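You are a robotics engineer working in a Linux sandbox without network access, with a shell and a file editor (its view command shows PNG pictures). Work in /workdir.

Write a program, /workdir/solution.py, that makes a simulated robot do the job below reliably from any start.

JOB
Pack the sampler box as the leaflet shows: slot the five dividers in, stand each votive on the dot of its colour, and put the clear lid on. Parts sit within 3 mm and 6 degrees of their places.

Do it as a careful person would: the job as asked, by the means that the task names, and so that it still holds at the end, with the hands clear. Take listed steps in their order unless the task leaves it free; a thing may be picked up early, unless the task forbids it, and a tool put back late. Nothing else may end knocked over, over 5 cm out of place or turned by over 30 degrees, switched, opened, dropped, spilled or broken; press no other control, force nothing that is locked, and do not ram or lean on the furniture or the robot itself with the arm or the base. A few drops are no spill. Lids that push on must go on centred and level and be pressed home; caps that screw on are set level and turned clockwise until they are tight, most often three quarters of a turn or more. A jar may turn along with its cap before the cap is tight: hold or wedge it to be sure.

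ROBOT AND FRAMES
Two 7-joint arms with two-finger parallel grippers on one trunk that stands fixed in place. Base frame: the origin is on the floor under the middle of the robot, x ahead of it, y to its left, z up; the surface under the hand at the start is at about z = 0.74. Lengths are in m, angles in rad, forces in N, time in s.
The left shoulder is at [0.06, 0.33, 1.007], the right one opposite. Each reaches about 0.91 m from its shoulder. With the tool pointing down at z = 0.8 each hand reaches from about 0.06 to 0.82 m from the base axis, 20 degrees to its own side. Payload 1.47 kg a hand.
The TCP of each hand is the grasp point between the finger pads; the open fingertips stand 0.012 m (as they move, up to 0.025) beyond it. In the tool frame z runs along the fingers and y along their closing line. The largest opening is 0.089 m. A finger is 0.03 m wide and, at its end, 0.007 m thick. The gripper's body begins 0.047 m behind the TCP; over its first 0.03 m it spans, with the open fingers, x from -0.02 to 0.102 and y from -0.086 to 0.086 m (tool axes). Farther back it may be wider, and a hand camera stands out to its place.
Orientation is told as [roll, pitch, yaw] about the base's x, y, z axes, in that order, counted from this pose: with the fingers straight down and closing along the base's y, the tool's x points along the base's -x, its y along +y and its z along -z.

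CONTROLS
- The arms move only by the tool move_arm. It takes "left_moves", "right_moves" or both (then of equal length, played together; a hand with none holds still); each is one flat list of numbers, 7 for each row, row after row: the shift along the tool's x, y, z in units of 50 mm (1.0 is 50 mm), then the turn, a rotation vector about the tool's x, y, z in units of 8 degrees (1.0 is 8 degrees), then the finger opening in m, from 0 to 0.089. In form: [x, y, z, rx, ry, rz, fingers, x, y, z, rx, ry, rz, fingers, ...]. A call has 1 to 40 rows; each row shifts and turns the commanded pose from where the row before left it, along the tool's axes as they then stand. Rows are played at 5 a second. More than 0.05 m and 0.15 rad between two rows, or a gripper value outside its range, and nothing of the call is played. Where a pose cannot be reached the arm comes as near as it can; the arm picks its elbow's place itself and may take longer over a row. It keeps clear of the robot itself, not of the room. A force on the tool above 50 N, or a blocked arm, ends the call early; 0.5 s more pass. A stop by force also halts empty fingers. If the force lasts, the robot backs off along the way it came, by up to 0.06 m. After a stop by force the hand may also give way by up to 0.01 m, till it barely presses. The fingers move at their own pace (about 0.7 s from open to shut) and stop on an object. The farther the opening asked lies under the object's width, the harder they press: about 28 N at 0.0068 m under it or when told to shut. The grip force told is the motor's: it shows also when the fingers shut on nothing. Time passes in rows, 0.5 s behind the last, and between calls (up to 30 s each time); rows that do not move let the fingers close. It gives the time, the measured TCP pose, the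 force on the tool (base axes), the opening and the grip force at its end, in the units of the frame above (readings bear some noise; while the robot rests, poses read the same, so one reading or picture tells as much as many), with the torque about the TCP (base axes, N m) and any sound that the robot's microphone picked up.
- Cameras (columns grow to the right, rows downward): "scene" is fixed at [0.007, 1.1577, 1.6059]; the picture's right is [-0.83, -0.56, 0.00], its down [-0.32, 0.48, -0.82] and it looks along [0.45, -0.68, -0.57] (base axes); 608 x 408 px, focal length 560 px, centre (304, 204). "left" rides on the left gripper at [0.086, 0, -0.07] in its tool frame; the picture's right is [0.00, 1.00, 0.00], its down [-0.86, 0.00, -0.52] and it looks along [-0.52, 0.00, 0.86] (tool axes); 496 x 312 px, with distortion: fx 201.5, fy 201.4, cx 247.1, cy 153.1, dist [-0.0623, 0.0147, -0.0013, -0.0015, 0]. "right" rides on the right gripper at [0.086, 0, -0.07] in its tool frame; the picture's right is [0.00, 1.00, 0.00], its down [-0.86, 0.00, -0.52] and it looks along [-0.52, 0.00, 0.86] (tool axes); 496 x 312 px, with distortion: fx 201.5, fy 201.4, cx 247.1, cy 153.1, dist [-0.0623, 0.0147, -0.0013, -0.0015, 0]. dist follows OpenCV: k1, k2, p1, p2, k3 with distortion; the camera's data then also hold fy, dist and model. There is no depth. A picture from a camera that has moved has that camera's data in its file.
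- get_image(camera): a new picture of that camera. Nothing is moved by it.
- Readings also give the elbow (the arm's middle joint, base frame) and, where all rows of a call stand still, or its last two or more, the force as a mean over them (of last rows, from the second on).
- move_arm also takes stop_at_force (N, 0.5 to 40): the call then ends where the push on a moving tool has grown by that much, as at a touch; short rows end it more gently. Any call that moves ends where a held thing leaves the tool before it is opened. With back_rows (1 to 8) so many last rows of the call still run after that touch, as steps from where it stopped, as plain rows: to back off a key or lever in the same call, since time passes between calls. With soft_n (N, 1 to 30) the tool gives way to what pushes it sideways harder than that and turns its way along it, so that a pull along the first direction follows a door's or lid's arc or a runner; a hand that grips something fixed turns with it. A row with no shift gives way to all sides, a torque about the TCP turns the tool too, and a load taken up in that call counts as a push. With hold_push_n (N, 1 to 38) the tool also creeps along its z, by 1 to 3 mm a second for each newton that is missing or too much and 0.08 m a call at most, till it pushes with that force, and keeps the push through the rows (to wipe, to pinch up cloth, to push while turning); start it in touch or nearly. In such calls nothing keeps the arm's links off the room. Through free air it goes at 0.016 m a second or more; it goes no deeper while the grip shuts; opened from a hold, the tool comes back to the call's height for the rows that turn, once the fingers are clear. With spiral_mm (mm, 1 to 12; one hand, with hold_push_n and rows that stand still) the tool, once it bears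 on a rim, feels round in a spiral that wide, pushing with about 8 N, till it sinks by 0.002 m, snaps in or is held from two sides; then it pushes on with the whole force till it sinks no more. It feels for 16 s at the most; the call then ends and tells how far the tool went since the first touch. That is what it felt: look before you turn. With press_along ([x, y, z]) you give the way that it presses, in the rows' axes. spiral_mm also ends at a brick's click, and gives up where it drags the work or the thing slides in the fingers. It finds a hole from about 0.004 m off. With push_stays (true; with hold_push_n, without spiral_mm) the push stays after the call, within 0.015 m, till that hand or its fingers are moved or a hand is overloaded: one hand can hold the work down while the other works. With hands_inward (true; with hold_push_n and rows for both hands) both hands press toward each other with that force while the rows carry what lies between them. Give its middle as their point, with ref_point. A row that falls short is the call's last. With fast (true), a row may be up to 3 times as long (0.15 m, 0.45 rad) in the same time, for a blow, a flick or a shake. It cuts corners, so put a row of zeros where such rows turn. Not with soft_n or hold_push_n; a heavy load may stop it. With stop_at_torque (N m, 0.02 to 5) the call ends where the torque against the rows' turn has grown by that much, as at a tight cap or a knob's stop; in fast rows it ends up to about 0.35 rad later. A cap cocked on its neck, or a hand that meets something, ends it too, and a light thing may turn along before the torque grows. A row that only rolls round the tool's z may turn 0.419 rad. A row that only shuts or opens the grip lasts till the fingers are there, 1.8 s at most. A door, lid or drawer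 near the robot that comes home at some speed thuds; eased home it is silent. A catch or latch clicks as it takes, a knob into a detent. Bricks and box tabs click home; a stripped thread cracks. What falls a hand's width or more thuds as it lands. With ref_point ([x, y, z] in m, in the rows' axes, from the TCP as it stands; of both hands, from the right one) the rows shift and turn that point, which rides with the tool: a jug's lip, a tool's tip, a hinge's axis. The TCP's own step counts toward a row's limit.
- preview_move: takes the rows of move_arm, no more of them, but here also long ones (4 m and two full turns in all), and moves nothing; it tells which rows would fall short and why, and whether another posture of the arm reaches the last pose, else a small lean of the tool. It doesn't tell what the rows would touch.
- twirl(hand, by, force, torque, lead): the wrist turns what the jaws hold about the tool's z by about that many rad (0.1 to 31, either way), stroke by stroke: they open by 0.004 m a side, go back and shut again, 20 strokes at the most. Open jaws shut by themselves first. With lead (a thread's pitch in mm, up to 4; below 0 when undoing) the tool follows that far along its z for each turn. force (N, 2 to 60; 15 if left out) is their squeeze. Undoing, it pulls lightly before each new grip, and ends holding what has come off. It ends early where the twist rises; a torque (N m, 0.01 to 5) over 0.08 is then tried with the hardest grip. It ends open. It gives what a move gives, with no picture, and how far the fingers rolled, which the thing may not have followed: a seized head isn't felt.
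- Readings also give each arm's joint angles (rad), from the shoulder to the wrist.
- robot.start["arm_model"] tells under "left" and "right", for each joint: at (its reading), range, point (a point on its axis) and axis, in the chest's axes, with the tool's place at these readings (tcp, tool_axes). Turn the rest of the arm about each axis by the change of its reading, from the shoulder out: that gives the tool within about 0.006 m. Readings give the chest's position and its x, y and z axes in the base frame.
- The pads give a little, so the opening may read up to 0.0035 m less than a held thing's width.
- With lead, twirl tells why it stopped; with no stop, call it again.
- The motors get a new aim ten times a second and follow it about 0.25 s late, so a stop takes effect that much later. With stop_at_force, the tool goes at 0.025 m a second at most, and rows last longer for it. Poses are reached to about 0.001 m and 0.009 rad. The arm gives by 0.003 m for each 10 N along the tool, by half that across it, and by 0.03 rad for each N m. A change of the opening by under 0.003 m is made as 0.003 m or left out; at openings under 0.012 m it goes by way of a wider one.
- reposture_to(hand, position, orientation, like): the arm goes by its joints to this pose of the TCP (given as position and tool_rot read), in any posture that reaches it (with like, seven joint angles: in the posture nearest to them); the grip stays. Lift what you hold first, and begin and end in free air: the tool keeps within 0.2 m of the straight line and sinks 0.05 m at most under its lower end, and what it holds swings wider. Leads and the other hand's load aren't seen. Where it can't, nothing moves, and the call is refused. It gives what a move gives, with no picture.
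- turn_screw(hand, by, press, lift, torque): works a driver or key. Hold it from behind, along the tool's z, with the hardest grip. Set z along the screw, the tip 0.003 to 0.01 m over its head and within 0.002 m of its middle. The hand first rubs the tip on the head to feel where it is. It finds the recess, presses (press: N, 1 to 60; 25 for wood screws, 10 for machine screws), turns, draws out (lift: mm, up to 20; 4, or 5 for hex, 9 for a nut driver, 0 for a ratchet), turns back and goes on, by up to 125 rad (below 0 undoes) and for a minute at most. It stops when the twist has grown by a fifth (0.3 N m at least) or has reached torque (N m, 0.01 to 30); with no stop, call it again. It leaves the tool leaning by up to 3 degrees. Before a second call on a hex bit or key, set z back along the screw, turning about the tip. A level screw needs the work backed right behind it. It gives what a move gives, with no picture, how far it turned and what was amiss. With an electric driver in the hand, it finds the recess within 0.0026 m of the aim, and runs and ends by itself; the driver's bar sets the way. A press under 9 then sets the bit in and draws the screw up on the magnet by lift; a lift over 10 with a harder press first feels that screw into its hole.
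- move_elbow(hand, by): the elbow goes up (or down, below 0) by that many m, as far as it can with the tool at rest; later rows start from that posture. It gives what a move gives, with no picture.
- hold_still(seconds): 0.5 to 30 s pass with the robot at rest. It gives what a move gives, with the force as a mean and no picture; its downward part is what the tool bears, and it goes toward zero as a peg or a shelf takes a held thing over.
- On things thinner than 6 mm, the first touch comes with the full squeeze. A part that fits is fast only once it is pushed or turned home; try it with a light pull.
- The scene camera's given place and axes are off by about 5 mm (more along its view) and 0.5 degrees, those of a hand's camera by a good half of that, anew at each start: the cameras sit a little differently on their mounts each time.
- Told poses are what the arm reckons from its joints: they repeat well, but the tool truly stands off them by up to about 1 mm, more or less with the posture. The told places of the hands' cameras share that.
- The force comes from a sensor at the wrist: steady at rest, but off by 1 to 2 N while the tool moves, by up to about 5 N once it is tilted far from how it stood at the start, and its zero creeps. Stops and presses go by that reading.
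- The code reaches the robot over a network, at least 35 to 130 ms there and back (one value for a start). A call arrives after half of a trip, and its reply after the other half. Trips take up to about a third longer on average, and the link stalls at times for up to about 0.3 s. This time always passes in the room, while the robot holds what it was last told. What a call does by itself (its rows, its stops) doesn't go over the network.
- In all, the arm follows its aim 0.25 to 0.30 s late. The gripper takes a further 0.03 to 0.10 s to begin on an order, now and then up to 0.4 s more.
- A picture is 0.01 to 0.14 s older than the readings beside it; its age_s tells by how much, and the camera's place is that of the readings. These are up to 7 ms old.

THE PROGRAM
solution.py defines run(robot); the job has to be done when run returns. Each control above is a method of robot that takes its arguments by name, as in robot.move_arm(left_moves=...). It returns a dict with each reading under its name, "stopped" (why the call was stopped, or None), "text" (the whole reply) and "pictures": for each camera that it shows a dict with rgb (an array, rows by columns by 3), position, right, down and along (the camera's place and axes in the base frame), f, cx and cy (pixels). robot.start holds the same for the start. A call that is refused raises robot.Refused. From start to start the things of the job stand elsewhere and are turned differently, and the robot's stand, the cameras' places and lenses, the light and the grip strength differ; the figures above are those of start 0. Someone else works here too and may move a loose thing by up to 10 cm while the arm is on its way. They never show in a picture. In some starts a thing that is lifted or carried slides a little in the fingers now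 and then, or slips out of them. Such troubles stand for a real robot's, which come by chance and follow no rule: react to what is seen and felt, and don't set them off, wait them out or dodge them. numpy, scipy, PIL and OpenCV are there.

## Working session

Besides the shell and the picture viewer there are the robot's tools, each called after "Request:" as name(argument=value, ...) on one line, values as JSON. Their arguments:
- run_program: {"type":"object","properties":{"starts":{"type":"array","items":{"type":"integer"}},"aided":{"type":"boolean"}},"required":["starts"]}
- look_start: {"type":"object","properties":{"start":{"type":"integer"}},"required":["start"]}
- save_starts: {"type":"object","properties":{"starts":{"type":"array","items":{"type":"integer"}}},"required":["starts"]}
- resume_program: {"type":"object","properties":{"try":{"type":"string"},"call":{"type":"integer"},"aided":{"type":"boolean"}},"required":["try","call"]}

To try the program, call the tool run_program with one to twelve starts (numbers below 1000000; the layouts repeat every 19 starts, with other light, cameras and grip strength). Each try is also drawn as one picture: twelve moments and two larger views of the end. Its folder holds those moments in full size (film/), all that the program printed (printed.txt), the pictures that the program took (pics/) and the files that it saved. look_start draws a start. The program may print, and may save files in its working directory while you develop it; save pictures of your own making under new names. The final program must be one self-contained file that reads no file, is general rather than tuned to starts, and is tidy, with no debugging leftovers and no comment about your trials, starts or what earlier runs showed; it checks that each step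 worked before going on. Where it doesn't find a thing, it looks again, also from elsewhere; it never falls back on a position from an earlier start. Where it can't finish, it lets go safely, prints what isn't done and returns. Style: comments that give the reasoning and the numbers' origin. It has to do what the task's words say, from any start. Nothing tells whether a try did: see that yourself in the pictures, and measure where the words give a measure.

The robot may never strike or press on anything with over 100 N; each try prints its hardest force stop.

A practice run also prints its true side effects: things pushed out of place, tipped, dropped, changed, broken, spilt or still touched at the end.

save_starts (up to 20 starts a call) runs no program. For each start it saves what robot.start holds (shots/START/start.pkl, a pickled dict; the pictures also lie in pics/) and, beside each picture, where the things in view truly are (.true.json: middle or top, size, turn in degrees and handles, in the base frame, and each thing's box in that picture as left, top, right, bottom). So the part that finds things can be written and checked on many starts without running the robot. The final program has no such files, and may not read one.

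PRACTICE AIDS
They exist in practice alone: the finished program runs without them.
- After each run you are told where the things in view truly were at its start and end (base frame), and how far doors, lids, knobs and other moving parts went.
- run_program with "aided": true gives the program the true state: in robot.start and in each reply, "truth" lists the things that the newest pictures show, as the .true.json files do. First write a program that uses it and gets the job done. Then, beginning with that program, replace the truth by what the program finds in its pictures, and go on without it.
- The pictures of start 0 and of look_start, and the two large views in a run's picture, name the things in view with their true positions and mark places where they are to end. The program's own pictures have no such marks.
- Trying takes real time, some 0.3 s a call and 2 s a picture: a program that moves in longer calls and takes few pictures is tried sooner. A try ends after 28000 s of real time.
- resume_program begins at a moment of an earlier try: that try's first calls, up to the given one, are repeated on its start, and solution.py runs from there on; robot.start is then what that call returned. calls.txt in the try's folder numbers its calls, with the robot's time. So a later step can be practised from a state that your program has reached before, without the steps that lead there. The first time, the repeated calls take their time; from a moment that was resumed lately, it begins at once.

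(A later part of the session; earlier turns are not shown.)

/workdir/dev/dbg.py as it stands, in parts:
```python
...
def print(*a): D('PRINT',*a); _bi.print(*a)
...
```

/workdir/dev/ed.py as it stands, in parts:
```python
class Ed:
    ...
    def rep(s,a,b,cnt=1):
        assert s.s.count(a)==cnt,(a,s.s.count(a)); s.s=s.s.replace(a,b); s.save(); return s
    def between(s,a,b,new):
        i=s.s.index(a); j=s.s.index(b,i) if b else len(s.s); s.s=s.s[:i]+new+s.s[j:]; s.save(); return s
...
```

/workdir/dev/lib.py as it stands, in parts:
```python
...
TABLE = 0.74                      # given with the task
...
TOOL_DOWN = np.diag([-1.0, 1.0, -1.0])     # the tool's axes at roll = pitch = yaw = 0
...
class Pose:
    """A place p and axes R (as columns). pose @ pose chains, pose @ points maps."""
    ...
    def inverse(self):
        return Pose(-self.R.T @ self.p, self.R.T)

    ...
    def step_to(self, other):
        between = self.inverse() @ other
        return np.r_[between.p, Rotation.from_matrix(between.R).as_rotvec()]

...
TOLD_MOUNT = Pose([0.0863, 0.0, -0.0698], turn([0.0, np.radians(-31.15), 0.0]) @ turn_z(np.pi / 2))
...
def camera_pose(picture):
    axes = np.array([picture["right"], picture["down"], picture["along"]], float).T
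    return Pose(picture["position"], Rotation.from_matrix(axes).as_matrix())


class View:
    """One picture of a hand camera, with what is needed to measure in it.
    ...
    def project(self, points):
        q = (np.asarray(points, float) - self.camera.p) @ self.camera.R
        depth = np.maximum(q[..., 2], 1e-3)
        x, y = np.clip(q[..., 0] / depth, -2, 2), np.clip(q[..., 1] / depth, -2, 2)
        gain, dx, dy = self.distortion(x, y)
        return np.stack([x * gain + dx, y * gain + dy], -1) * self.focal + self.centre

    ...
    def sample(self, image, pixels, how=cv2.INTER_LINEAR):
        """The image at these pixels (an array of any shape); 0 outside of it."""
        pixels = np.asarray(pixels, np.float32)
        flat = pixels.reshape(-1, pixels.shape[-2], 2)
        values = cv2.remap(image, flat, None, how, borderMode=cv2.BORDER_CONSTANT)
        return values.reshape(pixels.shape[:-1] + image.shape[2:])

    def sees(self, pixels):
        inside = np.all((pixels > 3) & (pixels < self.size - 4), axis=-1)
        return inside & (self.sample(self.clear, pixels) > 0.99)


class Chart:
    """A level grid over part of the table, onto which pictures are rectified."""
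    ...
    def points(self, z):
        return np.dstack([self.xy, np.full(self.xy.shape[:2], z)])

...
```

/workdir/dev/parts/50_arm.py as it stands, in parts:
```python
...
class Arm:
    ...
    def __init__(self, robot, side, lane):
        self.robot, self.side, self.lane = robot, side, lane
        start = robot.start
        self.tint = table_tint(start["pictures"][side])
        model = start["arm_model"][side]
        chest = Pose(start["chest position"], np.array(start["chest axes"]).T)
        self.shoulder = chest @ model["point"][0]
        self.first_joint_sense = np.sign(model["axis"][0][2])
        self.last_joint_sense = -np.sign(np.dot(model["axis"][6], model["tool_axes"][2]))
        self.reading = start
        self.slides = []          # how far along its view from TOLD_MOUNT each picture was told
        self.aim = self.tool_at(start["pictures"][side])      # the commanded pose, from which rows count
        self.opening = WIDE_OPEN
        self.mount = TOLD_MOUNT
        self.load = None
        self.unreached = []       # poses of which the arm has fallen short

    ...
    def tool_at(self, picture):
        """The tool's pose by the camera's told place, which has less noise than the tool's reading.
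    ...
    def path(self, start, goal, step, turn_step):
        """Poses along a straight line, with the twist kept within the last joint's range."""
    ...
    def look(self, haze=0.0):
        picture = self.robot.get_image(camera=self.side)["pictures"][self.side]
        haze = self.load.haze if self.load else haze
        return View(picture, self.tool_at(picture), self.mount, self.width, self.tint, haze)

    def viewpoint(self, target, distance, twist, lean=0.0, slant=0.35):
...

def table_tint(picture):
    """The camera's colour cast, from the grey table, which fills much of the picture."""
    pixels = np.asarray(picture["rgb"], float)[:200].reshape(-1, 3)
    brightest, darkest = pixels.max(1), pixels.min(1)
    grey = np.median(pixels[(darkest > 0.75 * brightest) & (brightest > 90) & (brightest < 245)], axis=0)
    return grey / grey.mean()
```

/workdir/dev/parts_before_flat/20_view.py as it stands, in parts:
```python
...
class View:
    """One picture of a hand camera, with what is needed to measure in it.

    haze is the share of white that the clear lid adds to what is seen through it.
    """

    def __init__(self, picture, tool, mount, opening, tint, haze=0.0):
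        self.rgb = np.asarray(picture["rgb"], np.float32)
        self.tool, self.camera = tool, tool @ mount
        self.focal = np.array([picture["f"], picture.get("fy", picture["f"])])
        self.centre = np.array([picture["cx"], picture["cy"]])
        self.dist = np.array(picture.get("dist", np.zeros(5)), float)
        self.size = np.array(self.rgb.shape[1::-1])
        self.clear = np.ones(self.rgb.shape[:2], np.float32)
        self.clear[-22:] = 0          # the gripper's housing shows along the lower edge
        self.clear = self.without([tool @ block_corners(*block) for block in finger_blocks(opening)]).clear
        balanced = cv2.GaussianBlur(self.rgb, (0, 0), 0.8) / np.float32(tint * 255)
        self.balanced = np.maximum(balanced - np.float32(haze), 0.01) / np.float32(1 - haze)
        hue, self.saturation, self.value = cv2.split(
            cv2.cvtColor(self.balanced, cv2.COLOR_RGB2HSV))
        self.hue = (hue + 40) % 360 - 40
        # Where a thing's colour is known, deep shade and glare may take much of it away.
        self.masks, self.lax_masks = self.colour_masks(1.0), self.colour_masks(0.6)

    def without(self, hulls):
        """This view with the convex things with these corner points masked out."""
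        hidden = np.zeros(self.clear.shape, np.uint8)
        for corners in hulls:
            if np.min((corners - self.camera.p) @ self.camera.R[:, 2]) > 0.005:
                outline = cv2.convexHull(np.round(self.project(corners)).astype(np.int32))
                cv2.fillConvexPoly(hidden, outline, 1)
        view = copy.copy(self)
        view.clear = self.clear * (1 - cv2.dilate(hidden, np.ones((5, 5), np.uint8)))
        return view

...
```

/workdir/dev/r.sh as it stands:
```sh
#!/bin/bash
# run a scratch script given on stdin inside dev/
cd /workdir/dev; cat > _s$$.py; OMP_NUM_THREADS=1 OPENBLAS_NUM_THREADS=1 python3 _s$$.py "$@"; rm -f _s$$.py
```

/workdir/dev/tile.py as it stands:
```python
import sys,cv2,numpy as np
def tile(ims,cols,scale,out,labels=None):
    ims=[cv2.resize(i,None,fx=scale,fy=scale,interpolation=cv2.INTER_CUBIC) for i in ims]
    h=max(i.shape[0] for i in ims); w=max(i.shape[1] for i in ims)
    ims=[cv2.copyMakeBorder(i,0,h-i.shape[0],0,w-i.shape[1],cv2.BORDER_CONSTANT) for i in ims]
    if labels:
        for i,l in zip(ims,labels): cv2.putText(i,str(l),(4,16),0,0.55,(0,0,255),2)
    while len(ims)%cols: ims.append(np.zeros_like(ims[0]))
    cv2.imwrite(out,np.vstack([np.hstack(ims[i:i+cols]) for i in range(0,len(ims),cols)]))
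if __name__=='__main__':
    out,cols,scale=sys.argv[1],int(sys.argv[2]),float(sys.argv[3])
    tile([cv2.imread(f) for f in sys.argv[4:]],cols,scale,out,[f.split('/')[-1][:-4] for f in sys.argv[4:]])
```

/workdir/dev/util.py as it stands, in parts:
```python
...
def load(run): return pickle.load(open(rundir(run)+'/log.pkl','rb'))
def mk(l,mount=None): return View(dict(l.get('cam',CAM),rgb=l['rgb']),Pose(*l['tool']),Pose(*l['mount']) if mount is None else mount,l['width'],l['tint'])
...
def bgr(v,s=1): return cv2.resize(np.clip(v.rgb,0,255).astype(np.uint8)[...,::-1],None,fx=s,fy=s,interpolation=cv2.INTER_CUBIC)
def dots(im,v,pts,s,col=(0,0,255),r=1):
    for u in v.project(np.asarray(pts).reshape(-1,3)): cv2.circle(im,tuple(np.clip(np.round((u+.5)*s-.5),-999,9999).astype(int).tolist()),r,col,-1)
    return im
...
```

Request:
save_starts(starts=[300,301,302,303,304,305,306,307,308,309,310,311,312,313,314,315,316,317,318,319])

```text
shots/300: start.pkl, pics/000_scene.true.json, pics/000_right.true.json, pics/000_left.true.json
shots/301: start.pkl, pics/000_scene.true.json, pics/000_right.true.json, pics/000_left.true.json
shots/302: start.pkl, pics/000_scene.true.json, pics/000_right.true.json, pics/000_left.true.json
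shots/303: start.pkl, pics/000_scene.true.json, pics/000_right.true.json, pics/000_left.true.json
shots/304: start.pkl, pics/000_scene.true.json, pics/000_right.true.json, pics/000_left.true.json
shots/305: start.pkl, pics/000_scene.true.json, pics/000_right.true.json, pics/000_left.true.json
shots/306: start.pkl, pics/000_scene.true.json, pics/000_right.true.json, pics/000_left.true.json
shots/307: start.pkl, pics/000_scene.true.json, pics/000_right.true.json, pics/000_left.true.json
shots/308: start.pkl, pics/000_scene.true.json, pics/000_right.true.json, pics/000_left.true.json
shots/309: start.pkl, pics/000_scene.true.json, pics/000_right.true.json, pics/000_left.true.json
shots/310: start.pkl, pics/000_scene.true.json, pics/000_right.true.json, pics/000_left.true.json
shots/311: start.pkl, pics/000_scene.true.json, pics/000_right.true.json, pics/000_left.true.json
shots/312: start.pkl, pics/000_scene.true.json, pics/000_right.true.json, pics/000_left.true.json
shots/313: start.pkl, pics/000_scene.true.json, pics/000_right.true.json, pics/000_left.true.json
shots/314: start.pkl, pics/000_scene.true.json, pics/000_right.true.json, pics/000_left.true.json
shots/315: start.pkl, pics/000_scene.true.json, pics/000_right.true.json, pics/000_left.true.json
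shots/316: start.pkl, pics/000_scene.true.json, pics/000_right.true.json, pics/000_left.true.json
shots/317: start.pkl, pics/000_scene.true.json, pics/000_right.true.json, pics/000_left.true.json
shots/318: start.pkl, pics/000_scene.true.json, pics/000_right.true.json, pics/000_left.true.json
shots/319: start.pkl, pics/000_scene.true.json, pics/000_right.true.json, pics/000_left.true.json
```

Request:
save_starts(starts=[320,321,322,323,324,325,326,327,328,329,330,331,332,333,334,335,336,337,338,339])

```text
shots/320: start.pkl, pics/000_scene.true.json, pics/000_right.true.json, pics/000_left.true.json
shots/321: start.pkl, pics/000_scene.true.json, pics/000_right.true.json, pics/000_left.true.json
shots/322: start.pkl, pics/000_scene.true.json, pics/000_right.true.json, pics/000_left.true.json
shots/323: start.pkl, pics/000_scene.true.json, pics/000_right.true.json, pics/000_left.true.json
shots/324: start.pkl, pics/000_scene.true.json, pics/000_right.true.json, pics/000_left.true.json
shots/325: start.pkl, pics/000_scene.true.json, pics/000_right.true.json, pics/000_left.true.json
shots/326: start.pkl, pics/000_scene.true.json, pics/000_right.true.json, pics/000_left.true.json
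shots/327: start.pkl, pics/000_scene.true.json, pics/000_right.true.json, pics/000_left.true.json
shots/328: start.pkl, pics/000_scene.true.json, pics/000_right.true.json, pics/000_left.true.json
shots/329: start.pkl, pics/000_scene.true.json, pics/000_right.true.json, pics/000_left.true.json
shots/330: start.pkl, pics/000_scene.true.json, pics/000_right.true.json, pics/000_left.true.json
shots/331: start.pkl, pics/000_scene.true.json, pics/000_right.true.json, pics/000_left.true.json
shots/332: start.pkl, pics/000_scene.true.json, pics/000_right.true.json, pics/000_left.true.json
shots/333: start.pkl, pics/000_scene.true.json, pics/000_right.true.json, pics/000_left.true.json
shots/334: start.pkl, pics/000_scene.true.json, pics/000_right.true.json, pics/000_left.true.json
shots/335: start.pkl, pics/000_scene.true.json, pics/000_right.true.json, pics/000_left.true.json
shots/336: start.pkl, pics/000_scene.true.json, pics/000_right.true.json, pics/000_left.true.json
shots/337: start.pkl, pics/000_scene.true.json, pics/000_right.true.json, pics/000_left.true.json
shots/338: start.pkl, pics/000_scene.true.json, pics/000_right.true.json, pics/000_left.true.json
shots/339: start.pkl, pics/000_scene.true.json, pics/000_right.true.json, pics/000_left.true.json
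```

Request:
save_starts(starts=[340,341,342,343,344,345,346,347,348,349,350,351,352,353,354,355,356,357,358,359])

```text
shots/340: start.pkl, pics/000_scene.true.json, pics/000_right.true.json, pics/000_left.true.json
shots/341: start.pkl, pics/000_scene.true.json, pics/000_right.true.json, pics/000_left.true.json
shots/342: start.pkl, pics/000_scene.true.json, pics/000_right.true.json, pics/000_left.true.json
shots/343: start.pkl, pics/000_scene.true.json, pics/000_right.true.json, pics/000_left.true.json
shots/344: start.pkl, pics/000_scene.true.json, pics/000_right.true.json, pics/000_left.true.json
shots/345: start.pkl, pics/000_scene.true.json, pics/000_right.true.json, pics/000_left.true.json
shots/346: start.pkl, pics/000_scene.true.json, pics/000_right.true.json, pics/000_left.true.json
shots/347: start.pkl, pics/000_scene.true.json, pics/000_right.true.json, pics/000_left.true.json
shots/348: start.pkl, pics/000_scene.true.json, pics/000_right.true.json, pics/000_left.true.json
shots/349: start.pkl, pics/000_scene.true.json, pics/000_right.true.json, pics/000_left.true.json
shots/350: start.pkl, pics/000_scene.true.json, pics/000_right.true.json, pics/000_left.true.json
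shots/351: start.pkl, pics/000_scene.true.json, pics/000_right.true.json, pics/000_left.true.json
shots/352: start.pkl, pics/000_scene.true.json, pics/000_right.true.json, pics/000_left.true.json
shots/353: start.pkl, pics/000_scene.true.json, pics/000_right.true.json, pics/000_left.true.json
shots/354: start.pkl, pics/000_scene.true.json, pics/000_right.true.json, pics/000_left.true.json
shots/355: start.pkl, pics/000_scene.true.json, pics/000_right.true.json, pics/000_left.true.json
shots/356: start.pkl, pics/000_scene.true.json, pics/000_right.true.json, pics/000_left.true.json
shots/357: start.pkl, pics/000_scene.true.json, pics/000_right.true.json, pics/000_left.true.json
shots/358: start.pkl, pics/000_scene.true.json, pics/000_right.true.json, pics/000_left.true.json
shots/359: start.pkl, pics/000_scene.true.json, pics/000_right.true.json, pics/000_left.true.json
```

Request:
save_starts(starts=[360,361,362,363,364,365,366,367,368,369,370,371,372,373,374,375,376,377,378,379])

```text
shots/360: start.pkl, pics/000_scene.true.json, pics/000_right.true.json, pics/000_left.true.json
shots/361: start.pkl, pics/000_scene.true.json, pics/000_right.true.json, pics/000_left.true.json
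shots/362: start.pkl, pics/000_scene.true.json, pics/000_right.true.json, pics/000_left.true.json
shots/363: start.pkl, pics/000_scene.true.json, pics/000_right.true.json, pics/000_left.true.json
shots/364: start.pkl, pics/000_scene.true.json, pics/000_right.true.json, pics/000_left.true.json
shots/365: start.pkl, pics/000_scene.true.json, pics/000_right.true.json, pics/000_left.true.json
shots/366: start.pkl, pics/000_scene.true.json, pics/000_right.true.json, pics/000_left.true.json
shots/367: start.pkl, pics/000_scene.true.json, pics/000_right.true.json, pics/000_left.true.json
shots/368: start.pkl, pics/000_scene.true.json, pics/000_right.true.json, pics/000_left.true.json
shots/369: start.pkl, pics/000_scene.true.json, pics/000_right.true.json, pics/000_left.true.json
shots/370: start.pkl, pics/000_scene.true.json, pics/000_right.true.json, pics/000_left.true.json
shots/371: start.pkl, pics/000_scene.true.json, pics/000_right.true.json, pics/000_left.true.json
shots/372: start.pkl, pics/000_scene.true.json, pics/000_right.true.json, pics/000_left.true.json
shots/373: start.pkl, pics/000_scene.true.json, pics/000_right.true.json, pics/000_left.true.json
shots/374: start.pkl, pics/000_scene.true.json, pics/000_right.true.json, pics/000_left.true.json
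shots/375: start.pkl, pics/000_scene.true.json, pics/000_right.true.json, pics/000_left.true.json
shots/376: start.pkl, pics/000_scene.true.json, pics/000_right.true.json, pics/000_left.true.json
shots/377: start.pkl, pics/000_scene.true.json, pics/000_right.true.json, pics/000_left.true.json
shots/378: start.pkl, pics/000_scene.true.json, pics/000_right.true.json, pics/000_left.true.json
shots/379: start.pkl, pics/000_scene.true.json, pics/000_right.true.json, pics/000_left.true.json
```

Request:
save_starts(starts=[380,381,382,383,384,385,386,387,388,389,390,391,392,393,394,395,396,397,398,399])

```text
shots/380: start.pkl, pics/000_scene.true.json, pics/000_right.true.json, pics/000_left.true.json
shots/381: start.pkl, pics/000_scene.true.json, pics/000_right.true.json, pics/000_left.true.json
shots/382: start.pkl, pics/000_scene.true.json, pics/000_right.true.json, pics/000_left.true.json
shots/383: start.pkl, pics/000_scene.true.json, pics/000_right.true.json, pics/000_left.true.json
shots/384: start.pkl, pics/000_scene.true.json, pics/000_right.true.json, pics/000_left.true.json
shots/385: start.pkl, pics/000_scene.true.json, pics/000_right.true.json, pics/000_left.true.json
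shots/386: start.pkl, pics/000_scene.true.json, pics/000_right.true.json, pics/000_left.true.json
shots/387: start.pkl, pics/000_scene.true.json, pics/000_right.true.json, pics/000_left.true.json
shots/388: start.pkl, pics/000_scene.true.json, pics/000_right.true.json, pics/000_left.true.json
shots/389: start.pkl, pics/000_scene.true.json, pics/000_right.true.json, pics/000_left.true.json
shots/390: start.pkl, pics/000_scene.true.json, pics/000_right.true.json, pics/000_left.true.json
shots/391: start.pkl, pics/000_scene.true.json, pics/000_right.true.json, pics/000_left.true.json
shots/392: start.pkl, pics/000_scene.true.json, pics/000_right.true.json, pics/000_left.true.json
shots/393: start.pkl, pics/000_scene.true.json, pics/000_right.true.json, pics/000_left.true.json
shots/394: start.pkl, pics/000_scene.true.json, pics/000_right.true.json, pics/000_left.true.json
shots/395: start.pkl, pics/000_scene.true.json, pics/000_right.true.json, pics/000_left.true.json
shots/396: start.pkl, pics/000_scene.true.json, pics/000_right.true.json, pics/000_left.true.json
shots/397: start.pkl, pics/000_scene.true.json, pics/000_right.true.json, pics/000_left.true.json
shots/398: start.pkl, pics/000_scene.true.json, pics/000_right.true.json, pics/000_left.true.json
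shots/399: start.pkl, pics/000_scene.true.json, pics/000_right.true.json, pics/000_left.true.json
```

Request:
save_starts(starts=[400,401,402,403,404,405,406,407,408,409,410,411,412,413,414,415,416,417,418,419])

```text
shots/400: start.pkl, pics/000_scene.true.json, pics/000_right.true.json, pics/000_left.true.json
shots/401: start.pkl, pics/000_scene.true.json, pics/000_right.true.json, pics/000_left.true.json
shots/402: start.pkl, pics/000_scene.true.json, pics/000_right.true.json, pics/000_left.true.json
shots/403: start.pkl, pics/000_scene.true.json, pics/000_right.true.json, pics/000_left.true.json
shots/404: start.pkl, pics/000_scene.true.json, pics/000_right.true.json, pics/000_left.true.json
shots/405: start.pkl, pics/000_scene.true.json, pics/000_right.true.json, pics/000_left.true.json
shots/406: start.pkl, pics/000_scene.true.json, pics/000_right.true.json, pics/000_left.true.json
shots/407: start.pkl, pics/000_scene.true.json, pics/000_right.true.json, pics/000_left.true.json
shots/408: start.pkl, pics/000_scene.true.json, pics/000_right.true.json, pics/000_left.true.json
shots/409: start.pkl, pics/000_scene.true.json, pics/000_right.true.json, pics/000_left.true.json
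shots/410: start.pkl, pics/000_scene.true.json, pics/000_right.true.json, pics/000_left.true.json
shots/411: start.pkl, pics/000_scene.true.json, pics/000_right.true.json, pics/000_left.true.json
shots/412: start.pkl, pics/000_scene.true.json, pics/000_right.true.json, pics/000_left.true.json
shots/413: start.pkl, pics/000_scene.true.json, pics/000_right.true.json, pics/000_left.true.json
shots/414: start.pkl, pics/000_scene.true.json, pics/000_right.true.json, pics/000_left.true.json
shots/415: start.pkl, pics/000_scene.true.json, pics/000_right.true.json, pics/000_left.true.json
shots/416: start.pkl, pics/000_scene.true.json, pics/000_right.true.json, pics/000_left.true.json
shots/417: start.pkl, pics/000_scene.true.json, pics/000_right.true.json, pics/000_left.true.json
shots/418: start.pkl, pics/000_scene.true.json, pics/000_right.true.json, pics/000_left.true.json
shots/419: start.pkl, pics/000_scene.true.json, pics/000_right.true.json, pics/000_left.true.json
```

```bash
cd /workdir/dev; ./r.sh <<'E'
from util import *
import os
rows=[]
for d in sorted(glob.glob('/workdir/shots/*'),key=lambda d:int(os.path.basename(d))):
    s=pickle.load(open(d+'/start.pkl','rb')); n=int(os.path.basename(d))
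    for side in('left','right'):
        pic=s['pictures'][side]
        tool=Pose(s[side+'_position'],Rotation.from_euler('xyz',s[side+'_tool_rot']).as_matrix()@TOOL_DOWN)
        st=(tool@TOLD_MOUNT).step_to(camera_pose(pic))
        rgb=np.asarray(pic['rgb'],np.float32)
        px=rgb[:200].reshape(-1,3); b,dk=px.max(1),px.min(1)
        sel=(dk>0.75*b)&(b>90)&(b<245)
        t=table_tint(pic); g=rgb.mean(2)
        hp=(g-cv2.GaussianBlur(g,(0,0),1.5))[:200].ravel()[sel]
        noise=1.48*np.median(np.abs(hp))
        gx=np.hypot(cv2.Sobel(g,-1,1,0),cv2.Sobel(g,-1,0,1)); g2=cv2.GaussianBlur(g,(0,0),2); gy=np.hypot(cv2.Sobel(g2,-1,1,0),cv2.Sobel(g2,-1,0,1))
        sharp=np.percentile(gx,99.5)/np.percentile(gy,99.5)
        rows.append((n,side[0],dict(slide=st[2]*1e3,lat=np.hypot(*st[:2])*1e3,rot=np.linalg.norm(st[3:])*1e3,bright=np.median(b[sel]),share=sel.mean(),rb=t[0]-t[2],gm=t[1]-1,noise=noise,sharp=sharp,f=pic['f'],k1=pic['dist'][0],sat=(b>250).mean(),
           cz=s['chest position'][2],cx=s['chest position'][0],cy=s['chest position'][1],z0=s[side+'_position'][2],w=s[side+'_grip_width'])))
for k in rows[0][2]:
    o=sorted(rows,key=lambda r:r[2][k])
    f=lambda r:'%d%s:%.3g'%(r[0],r[1],r[2][k])
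    print(k,'|',*map(f,o[:4]),'| med %.3g |'%o[len(o)//2][2][k],*map(f,o[-4:]))
E
```

```text
slide | 419l:-0.567 411r:-0.497 136l:-0.421 337l:-0.414 | med 0.0894 | 345r:0.653 372r:0.892 377l:1.44 132r:4.74
lat | 4r:0.0339 300r:0.0357 136r:0.0687 357r:0.0897 | med 0.48 | 12l:1.03 315r:1.12 370l:1.2 411r:1.66
rot | 389l:0.27 347l:0.278 369l:0.385 354l:0.391 | med 1.58 | 356l:3.52 132r:3.59 139r:3.8 349l:4.4
bright | 356r:119 366r:121 330r:131 416r:133 | med 164 | 141l:209 308l:209 354l:210 371l:211
share | 356r:0.0463 370l:0.432 340l:0.459 400r:0.472 | med 0.741 | 413r:0.918 322r:0.922 311r:0.924 18r:0.953
rb | 308l:-0.199 339l:-0.143 388r:-0.135 141l:-0.133 | med -0.0133 | 399r:0.129 381l:0.13 370l:0.175 356r:0.283
gm | 356r:-0.0423 391l:-0.0194 381l:-0.0132 322r:-0.0125 | med 0.00595 | 335l:0.0308 301r:0.0343 308l:0.0348 357l:0.0377
noise | 373r:0.63 307r:0.643 18r:0.648 394r:0.668 | med 1.26 | 310l:2.35 355r:2.37 346r:2.38 144r:2.52
sharp | 360r:1.65 307r:1.71 402l:1.73 389r:1.73 | med 2.27 | 364r:2.8 380r:2.8 356r:2.89 310r:2.91
f | 0l:202 0r:202 1l:202 1r:202 | med 202 | 418l:202 418r:202 419l:202 419r:202
k1 | 0l:-0.0623 0r:-0.0623 1l:-0.0623 1r:-0.0623 | med -0.0623 | 418l:-0.0623 418r:-0.0623 419l:-0.0623 419r:-0.0623
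sat | 0l:0 5l:0 6l:0 11l:0 | med 0.0019 | 402r:0.0605 371l:0.0668 141l:0.0777 142l:0.0802
cz | 389l:1.01 389r:1.01 16l:1.01 16r:1.01 | med 1.01 | 398l:1.01 398r:1.01 405l:1.01 405r:1.01
cx | 0l:-0.0002 0r:-0.0002 17l:-0.0002 17r:-0.0002 | med 0 | 375l:0.0003 375r:0.0003 412l:0.0003 412r:0.0003
cy | 3l:-0.0002 3r:-0.0002 138l:-0.0002 138r:-0.0002 | med 0 | 408l:0.0002 408r:0.0002 135l:0.0003 135r:0.0003
z0 | 318r:0.981 350r:0.983 138l:0.983 12l:0.984 | med 1.04 | 416l:1.09 317l:1.09 346l:1.09 374l:1.09
w | 3l:0.0887 3r:0.0887 6l:0.0887 6r:0.0887 | med 0.0888 | 130l:0.089 130r:0.089 393l:0.089 393r:0.089
```

```bash
cd /workdir/dev; ./r.sh <<'E'
from util import *
ims=[]
for n,side in ((356,'right'),(356,'left'),(308,'left'),(370,'left'),(366,'right'),(142,'left'),(144,'right'),(360,'right'),(371,'left')):
    s=pickle.load(open(f'/workdir/shots/{n}/start.pkl','rb')); pic=s['pictures'][side]
    im=np.asarray(pic['rgb'],np.uint8)[...,::-1].copy()
    cv2.putText(im,f'{n}{side[0]} {np.round(table_tint(pic),2)}',(5,300),0,0.6,(0,255,255),2); ims.append(im)
cv2.imwrite('/workdir/v/ext.png',np.vstack([np.hstack(ims[i:i+3]) for i in (0,3,6)]))
E
```

```text
(no output)
```

View /workdir/v/ext.png

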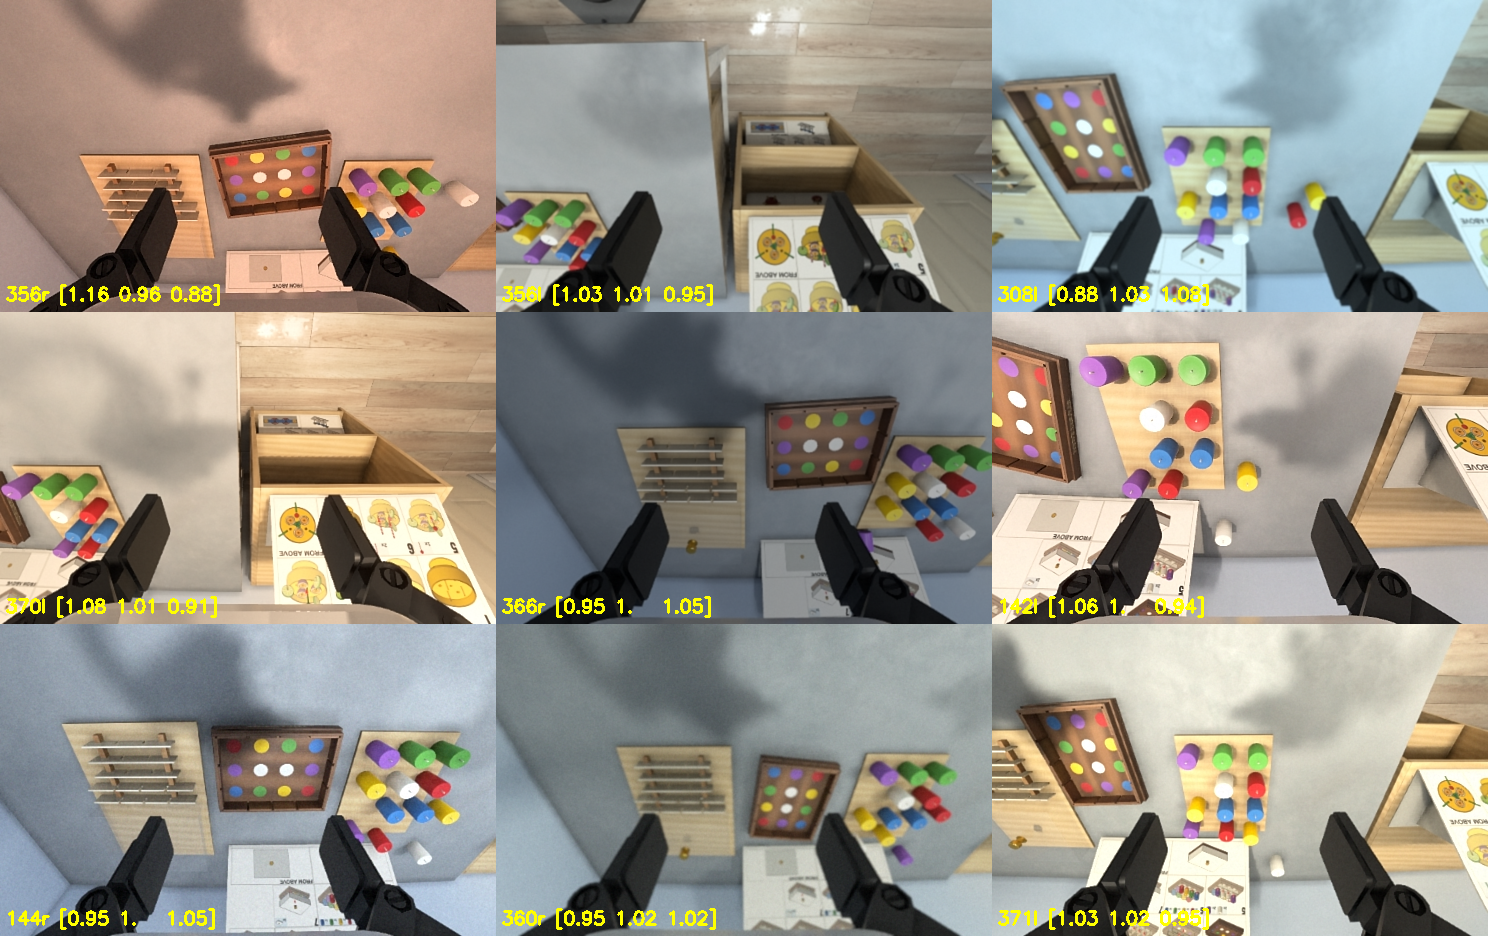

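```bash
cd /workdir/dev; ./r.sh <<'E'
from util import *
import os
rows=[]
for d in sorted(glob.glob('/workdir/shots/*'),key=lambda d:int(os.path.basename(d))):
    s=pickle.load(open(d+'/start.pkl','rb')); n=int(os.path.basename(d))
    for side in('left','right'):
        pic=s['pictures'][side]
        cam=camera_pose(pic)
        v=View(pic,cam@TOLD_MOUNT.inverse(),TOLD_MOUNT,0.089,np.ones(3))
        px=v.project(Chart([0.27,-0.4],[0.45,0.5],0.005).points(TABLE))
        ok=v.sees(px); c=v.sample(v.rgb,px)[ok]
        ch=c/c.mean(1,keepdims=True)
        g=np.median(ch,0); g/=g.mean()
        sp=np.percentile(np.abs(ch-g).max(1),75)
        t=table_tint(pic)
        rows.append((np.abs(g-t).max(),n,side[0],ok.sum(),np.round(t,3),np.round(g,3),round(sp,3),np.round(s[side+'_position'],2)))
rows.sort(key=lambda r:-r[0])
for r in rows[:12]: print('%.3f'%r[0],*r[1:])
print(np.percentile([r[0] for r in rows],[50,90]),min(r[3] for r in rows))
for r in sorted(rows,key=lambda r:r[3])[:4]: print(*r[1:])
for r in sorted(rows,key=lambda r:-r[6])[:4]: print(*r[1:])
P_=np.array([r[7] for r in rows if r[2]=='l']);print(P_.min(0),P_.max(0))
P_=np.array([r[7] for r in rows if r[2]=='r']);print(P_.min(0),P_.max(0))
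E
```

```text
numpy/_core/fromnumeric.py:3860: RuntimeWarning: Mean of empty slice.
  return _methods._mean(a, axis=axis, dtype=dtype,
numpy/_core/_methods.py:136: RuntimeWarning: invalid value encountered in divide
  ret = um.true_divide(
Traceback (most recent call last):
  File "/workdir/dev/_s12875.py", line 14, in <module>
    sp=np.percentile(np.abs(ch-g).max(1),75)
IndexError: index -1 is out of bounds for axis 0 with size 0
```

```bash
cd /workdir/dev; ./r.sh <<'E' 2>&1 | grep -v Warn
from util import *
import os
rows=[]
for d in sorted(glob.glob('/workdir/shots/*'),key=lambda d:int(os.path.basename(d))):
    s=pickle.load(open(d+'/start.pkl','rb')); n=int(os.path.basename(d))
    for side in('left','right'):
        pic=s['pictures'][side]
        cam=camera_pose(pic)
        v=View(pic,cam@TOLD_MOUNT.inverse(),TOLD_MOUNT,0.089,np.ones(3))
        px=v.project(Chart([0.25,-0.4],[0.47,0.55],0.005).points(TABLE))
        ok=v.sees(px); c=v.sample(v.rgb,px)[ok]
        if ok.sum()<50: print('few',n,side,ok.sum(),s[side+'_position'],s[side+'_tool_rot']); continue
        ch=c/c.mean(1,keepdims=True)
        g=np.median(ch,0); g/=g.mean()
        sp=np.percentile(np.abs(ch-g).max(1),75)
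        t=table_tint(pic)
        rows.append((np.abs(g-t).max(),n,side[0],ok.sum(),np.round(t,3),np.round(g,3),round(sp,3),np.round(s[side+'_position'],2)))
rows.sort(key=lambda r:-r[0])
for r in rows[:12]: print('%.3f'%r[0],*r[1:])
print(np.percentile([r[0] for r in rows],[50,90]),min(r[3] for r in rows))
for r in sorted(rows,key=lambda r:r[3])[:4]: print(*r[1:])
for r in sorted(rows,key=lambda r:-r[6])[:4]: print(*r[1:])
P_=np.array([r[7] for r in rows if r[2]=='l']);print(P_.min(0),P_.max(0))
P_=np.array([r[7] for r in rows if r[2]=='r']);print(P_.min(0),P_.max(0))
E
```

```text
0.112 400 r 861 [0.995 0.995 1.01 ] [1.102 1.    0.898] 0.139 [ 0.55 -0.22  0.99]
0.111 305 r 1036 [0.981 1.01  1.01 ] [1.084 1.018 0.899] 0.157 [ 0.54 -0.23  0.98]
0.061 335 l 480 [0.958 1.031 1.011] [0.911 1.017 1.072] 0.007 [0.51 0.76 1.  ]
0.058 413 l 3469 [1.041 1.019 0.939] [0.983 1.025 0.992] 0.007 [0.35 0.6  1.02]
0.057 356 l 3329 [1.032 1.013 0.955] [0.976 1.012 1.012] 0.006 [0.35 0.6  1.01]
0.049 311 r 3395 [0.935 0.998 1.067] [0.978 1.004 1.018] 0.007 [ 0.31 -0.49  1.01]
0.046 310 l 3608 [1.004 1.016 0.98 ] [0.964 1.01  1.026] 0.007 [0.29 0.66 1.05]
0.045 17 l 3300 [1.047 0.993 0.961] [1.001 0.995 1.004] 0.005 [0.33 0.62 1.01]
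0.044 376 l 1465 [1.009 1.016 0.975] [0.971 1.011 1.018] 0.008 [0.45 0.66 0.99]
0.042 130 r 2127 [0.988 1.002 1.01 ] [1.019 1.013 0.967] 0.006 [ 0.34 -0.61  1.02]
0.040 322 r 2361 [1.01  0.988 1.002] [1.04  0.998 0.963] 0.006 [ 0.36 -0.59  1.03]
0.039 135 l 4082 [0.976 1.009 1.015] [0.938 1.007 1.054] 0.005 [0.34 0.62 1.09]
[0.0062 0.0176] 107
147 r 107 [0.972 1.004 1.024] [0.98  1.003 1.017] 0.007 [ 0.59 -0.29  1.  ]
12 l 178 [0.986 1.002 1.013] [0.977 0.999 1.025] 0.006 [0.58 0.27 0.98]
415 r 207 [0.968 1.    1.032] [0.953 0.994 1.053] 0.008 [ 0.58 -0.3   0.99]
300 r 230 [0.987 0.993 1.02 ] [0.992 0.992 1.016] 0.197 [ 0.58 -0.27  1.  ]
352 r 894 [1.01  1.002 0.988] [1.029 0.999 0.972] 0.217 [ 0.55 -0.29  1.  ]
300 r 230 [0.987 0.993 1.02 ] [0.992 0.992 1.016] 0.197 [ 0.58 -0.27  1.  ]
393 r 2173 [0.948 1.004 1.048] [0.944 1.001 1.055] 0.196 [ 0.51 -0.1   1.  ]
305 r 1036 [0.981 1.01  1.01 ] [1.084 1.018 0.899] 0.157 [ 0.54 -0.23  0.98]
[0.29 0.13 0.98] [0.58 0.76 1.09]
[ 0.31 -0.61  0.98] [0.59 0.01 1.09]
```

```bash
cd /workdir/dev; ./r.sh <<'E' 2>&1 | grep -v Warn
from util import *
import os
ims=[]
for d in sorted(glob.glob('/workdir/runs/03[45]_start*')):
    L=pickle.load(open(d+'/log.pkl','rb')); out=[]
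    for side in('left','right'):
        l=next(l for l in L if l['side']==side); v=mk(l)
        pts=Chart([0.27,-0.35],[0.9,0.5],0.01).points(TABLE).reshape(-1,3)
        px=v.project(pts); ok=v.sees(px); c=v.sample(v.rgb,px[ok][:400]); p=pts[ok][:400]
        ch=c/c.mean(1,keepdims=True); g=np.median(ch,0); g/=g.mean()
        out.append('%s x %.2f-%.2f y %.2f %.2f sp %.3f d %s'%(side[0],p[:,0].min(),p[:,0].max(),p[:,1].min(),p[:,1].max(),np.percentile(np.abs(ch-g).max(1),85),np.round(g-l['tint'],3)))
        if len(ims)<4 and d[-3:] in('104','127'): ims.append(dots(bgr(v),v,p,1))
    print(d[-8:],*out)
cv2.imwrite('/workdir/v/ext.png',np.vstack([np.hstack(ims[i:i+2]) for i in (0,2)]))
E
```

```text
start104 l x 0.27-0.34 y -0.35 0.45 sp 0.006 d [-0.001 -0.     0.001] r x 0.27-0.37 y -0.35 0.03 sp 0.036 d [-0.009 -0.006  0.016]
start109 l x 0.27-0.34 y -0.35 0.45 sp 0.044 d [-0.002  0.     0.002] r x 0.27-0.37 y -0.35 0.03 sp 0.028 d [ 0.011  0.    -0.011]
start114 l x 0.27-0.34 y -0.35 0.45 sp 0.010 d [-0.008  0.002  0.006] r x 0.27-0.37 y -0.35 0.03 sp 0.044 d [-0.01  -0.     0.011]
start115 l x 0.27-0.34 y -0.35 0.45 sp 0.007 d [-0.007 -0.     0.007] r x 0.27-0.37 y -0.35 0.03 sp 0.025 d [-0.003 -0.003  0.006]
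start116 l x 0.27-0.34 y -0.35 0.45 sp 0.004 d [-0.004 -0.001  0.005] r x 0.27-0.37 y -0.35 0.03 sp 0.033 d [-0.007 -0.002  0.009]
start117 l x 0.27-0.34 y -0.35 0.45 sp 0.005 d [-0.019 -0.01   0.029] r x 0.27-0.37 y -0.35 0.03 sp 0.028 d [-0.017  0.002  0.015]
_start34 l x 0.27-0.34 y -0.35 0.45 sp 0.008 d [-0.004  0.002  0.002] r x 0.27-0.37 y -0.35 0.03 sp 0.025 d [-0.018  0.     0.018]
_start62 l x 0.27-0.34 y -0.35 0.45 sp 0.008 d [-0.009 -0.     0.009] r x 0.27-0.37 y -0.35 0.03 sp 0.047 d [-0.039 -0.015  0.054]
start120 l x 0.27-0.34 y -0.35 0.45 sp 0.012 d [ 0.004  0.    -0.005] r x 0.27-0.37 y -0.35 0.03 sp 0.052 d [ 0.     0.002 -0.002]
start121 l x 0.27-0.34 y -0.35 0.45 sp 0.010 d [-0.004 -0.002  0.005] r x 0.27-0.37 y -0.35 0.03 sp 0.046 d [-0.006  0.001  0.005]
start122 l x 0.27-0.34 y -0.35 0.45 sp 0.008 d [-0.005  0.001  0.004] r x 0.27-0.37 y -0.35 0.03 sp 0.026 d [-0.011  0.001  0.01 ]
start123 l x 0.27-0.34 y -0.35 0.45 sp 0.006 d [-0.003  0.004 -0.001] r x 0.27-0.37 y -0.35 0.03 sp 0.048 d [-0.021 -0.002  0.023]
start124 l x 0.27-0.34 y -0.35 0.45 sp 0.006 d [-0.023 -0.003  0.026] r x 0.27-0.37 y -0.35 0.03 sp 0.020 d [-0.008 -0.002  0.009]
start125 l x 0.27-0.34 y -0.35 0.45 sp 0.008 d [ 0.002  0.    -0.002] r x 0.27-0.37 y -0.35 0.03 sp 0.045 d [-0.016  0.001  0.016]
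start126 l x 0.27-0.34 y -0.35 0.45 sp 0.010 d [-0.003 -0.002  0.005] r x 0.27-0.37 y -0.35 0.03 sp 0.017 d [-0.009  0.002  0.007]
start127 l x 0.27-0.34 y -0.35 0.45 sp 0.006 d [-0.01   0.002  0.009] r x 0.27-0.37 y -0.35 0.03 sp 0.044 d [ 0.001 -0.001 -0.   ]
start129 l x 0.27-0.34 y -0.35 0.45 sp 0.004 d [-0.004  0.001  0.003] r x 0.27-0.37 y -0.35 0.03 sp 0.022 d [-0.02  -0.004  0.024]
start130 l x 0.27-0.34 y -0.35 0.45 sp 0.011 d [-0.007  0.003  0.004] r x 0.27-0.37 y -0.35 0.03 sp 0.028 d [ 0.008  0.011 -0.019]
start131 l x 0.27-0.34 y -0.35 0.45 sp 0.007 d [-0.004 -0.001  0.004] r x 0.27-0.37 y -0.35 0.03 sp 0.036 d [-0.015  0.     0.015]
start132 l x 0.27-0.34 y -0.35 0.45 sp 0.007 d [-0.003  0.     0.002] r x 0.27-0.37 y -0.35 0.03 sp 0.025 d [-0.01  -0.001  0.011]
```

View /workdir/v/ext.png

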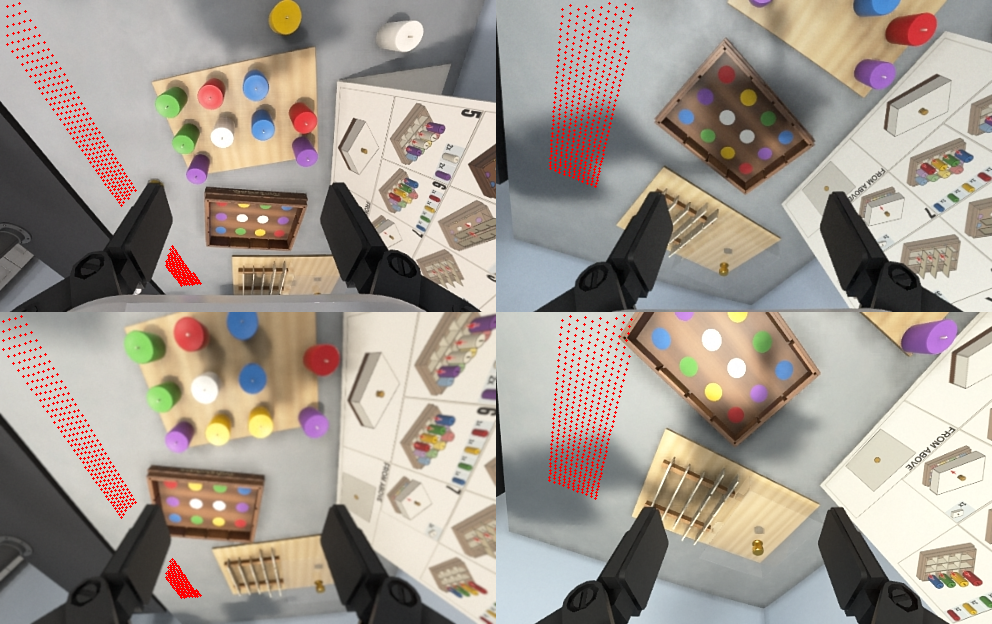

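```bash
cd /workdir/dev; python3 - <<'E'
from ed import Ed
e=Ed('20_view.py')
e.rep("""    haze is the share of white that the clear lid adds to what is seen through it.
""","""    tint is the camera's colour cast, or None to measure it in this picture; haze is the
    share of white that the clear lid adds to what is seen through it.
""")
e.rep("""        balanced = cv2.GaussianBlur(self.rgb, (0, 0), 0.8) / np.float32(tint * 255)
""","""        self.tint = self.table_tint() if tint is None else tint
        balanced = cv2.GaussianBlur(self.rgb, (0, 0), 0.8) / np.float32(self.tint * 255)
""")
e.rep("""    def without(self, hulls):""",'''    def table_tint(self):
        """The colour of the bare grey table nearest to the robot; of its lighter half, as shade is bluer."""
        pixels = self.project(Chart([0.27, -0.35], [0.9, 0.5], 0.01).points(TABLE)).reshape(-1, 2)
        grey = np.percentile(self.sample(self.rgb, pixels[self.sees(pixels)][:400]), 75, axis=0)
        return grey / grey.mean()

    def without(self, hulls):''')
e=Ed('50_arm.py')
e.rep("""        self.tint = table_tint(start["pictures"][side])
""","")
e.rep("""        self.mount = TOLD_MOUNT
""","""        self.mount, self.tint = TOLD_MOUNT, None      # both are measured in the first pictures
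""")
e.rep("""        return View(picture, self.tool_at(picture), self.mount, self.width, self.tint, haze)
""","""        view = View(picture, self.tool_at(picture), self.mount, self.width, self.tint, haze)
        self.tint = view.tint
        return view
""")
e.between('''def table_tint(picture):''',None,'')
print(repr(e.s[-200:]))
E
./final.sh; ./build.sh dev/dbg.py; ./r.sh <<'E' 2>&1 | grep -v Warn
from util import *
o=[]
for d in sorted(glob.glob('/workdir/runs/03[45]_start*')):
    L=pickle.load(open(d+'/log.pkl','rb'))
    for side in('left','right'):
        l=next(l for l in L if l['side']==side); t=l['tint']; l['tint']=None; v=mk(l); o.append(v.tint-t)
o=np.array(o); print(o.mean(0),o.std(0),np.abs(o).max(0))
E
grep -n -B3 -A3 "what is where" ../solution.py
```

```text
'       if pose.p[2] < CARRY_HEIGHT:\n                pose = pose.shifted(ray * (CARRY_HEIGHT - pose.p[2]) / ray[2])\n            if self.reaches(pose):\n                return pose\n        return None\n\n\n'
[-0.001   0.0001  0.0009] [0.0102 0.0038 0.013 ] [0.0348 0.0138 0.0485]
1248-        return None
1249-
1250-
1251:# ------------------------------------------------------------ what is where: the scene
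1252-# Where to aim a wide view (x, y, twist) when something is sought. Together they cover
1253-# the table from two or three sides; the first three show where the votives are laid out.
1254-STATIONS = {"left": [(0.62, 0.22, 1.57), (0.62, 0.33, 0.0), (0.62, 0.40, -1.57), (0.42, 0.25, 0.0),
```

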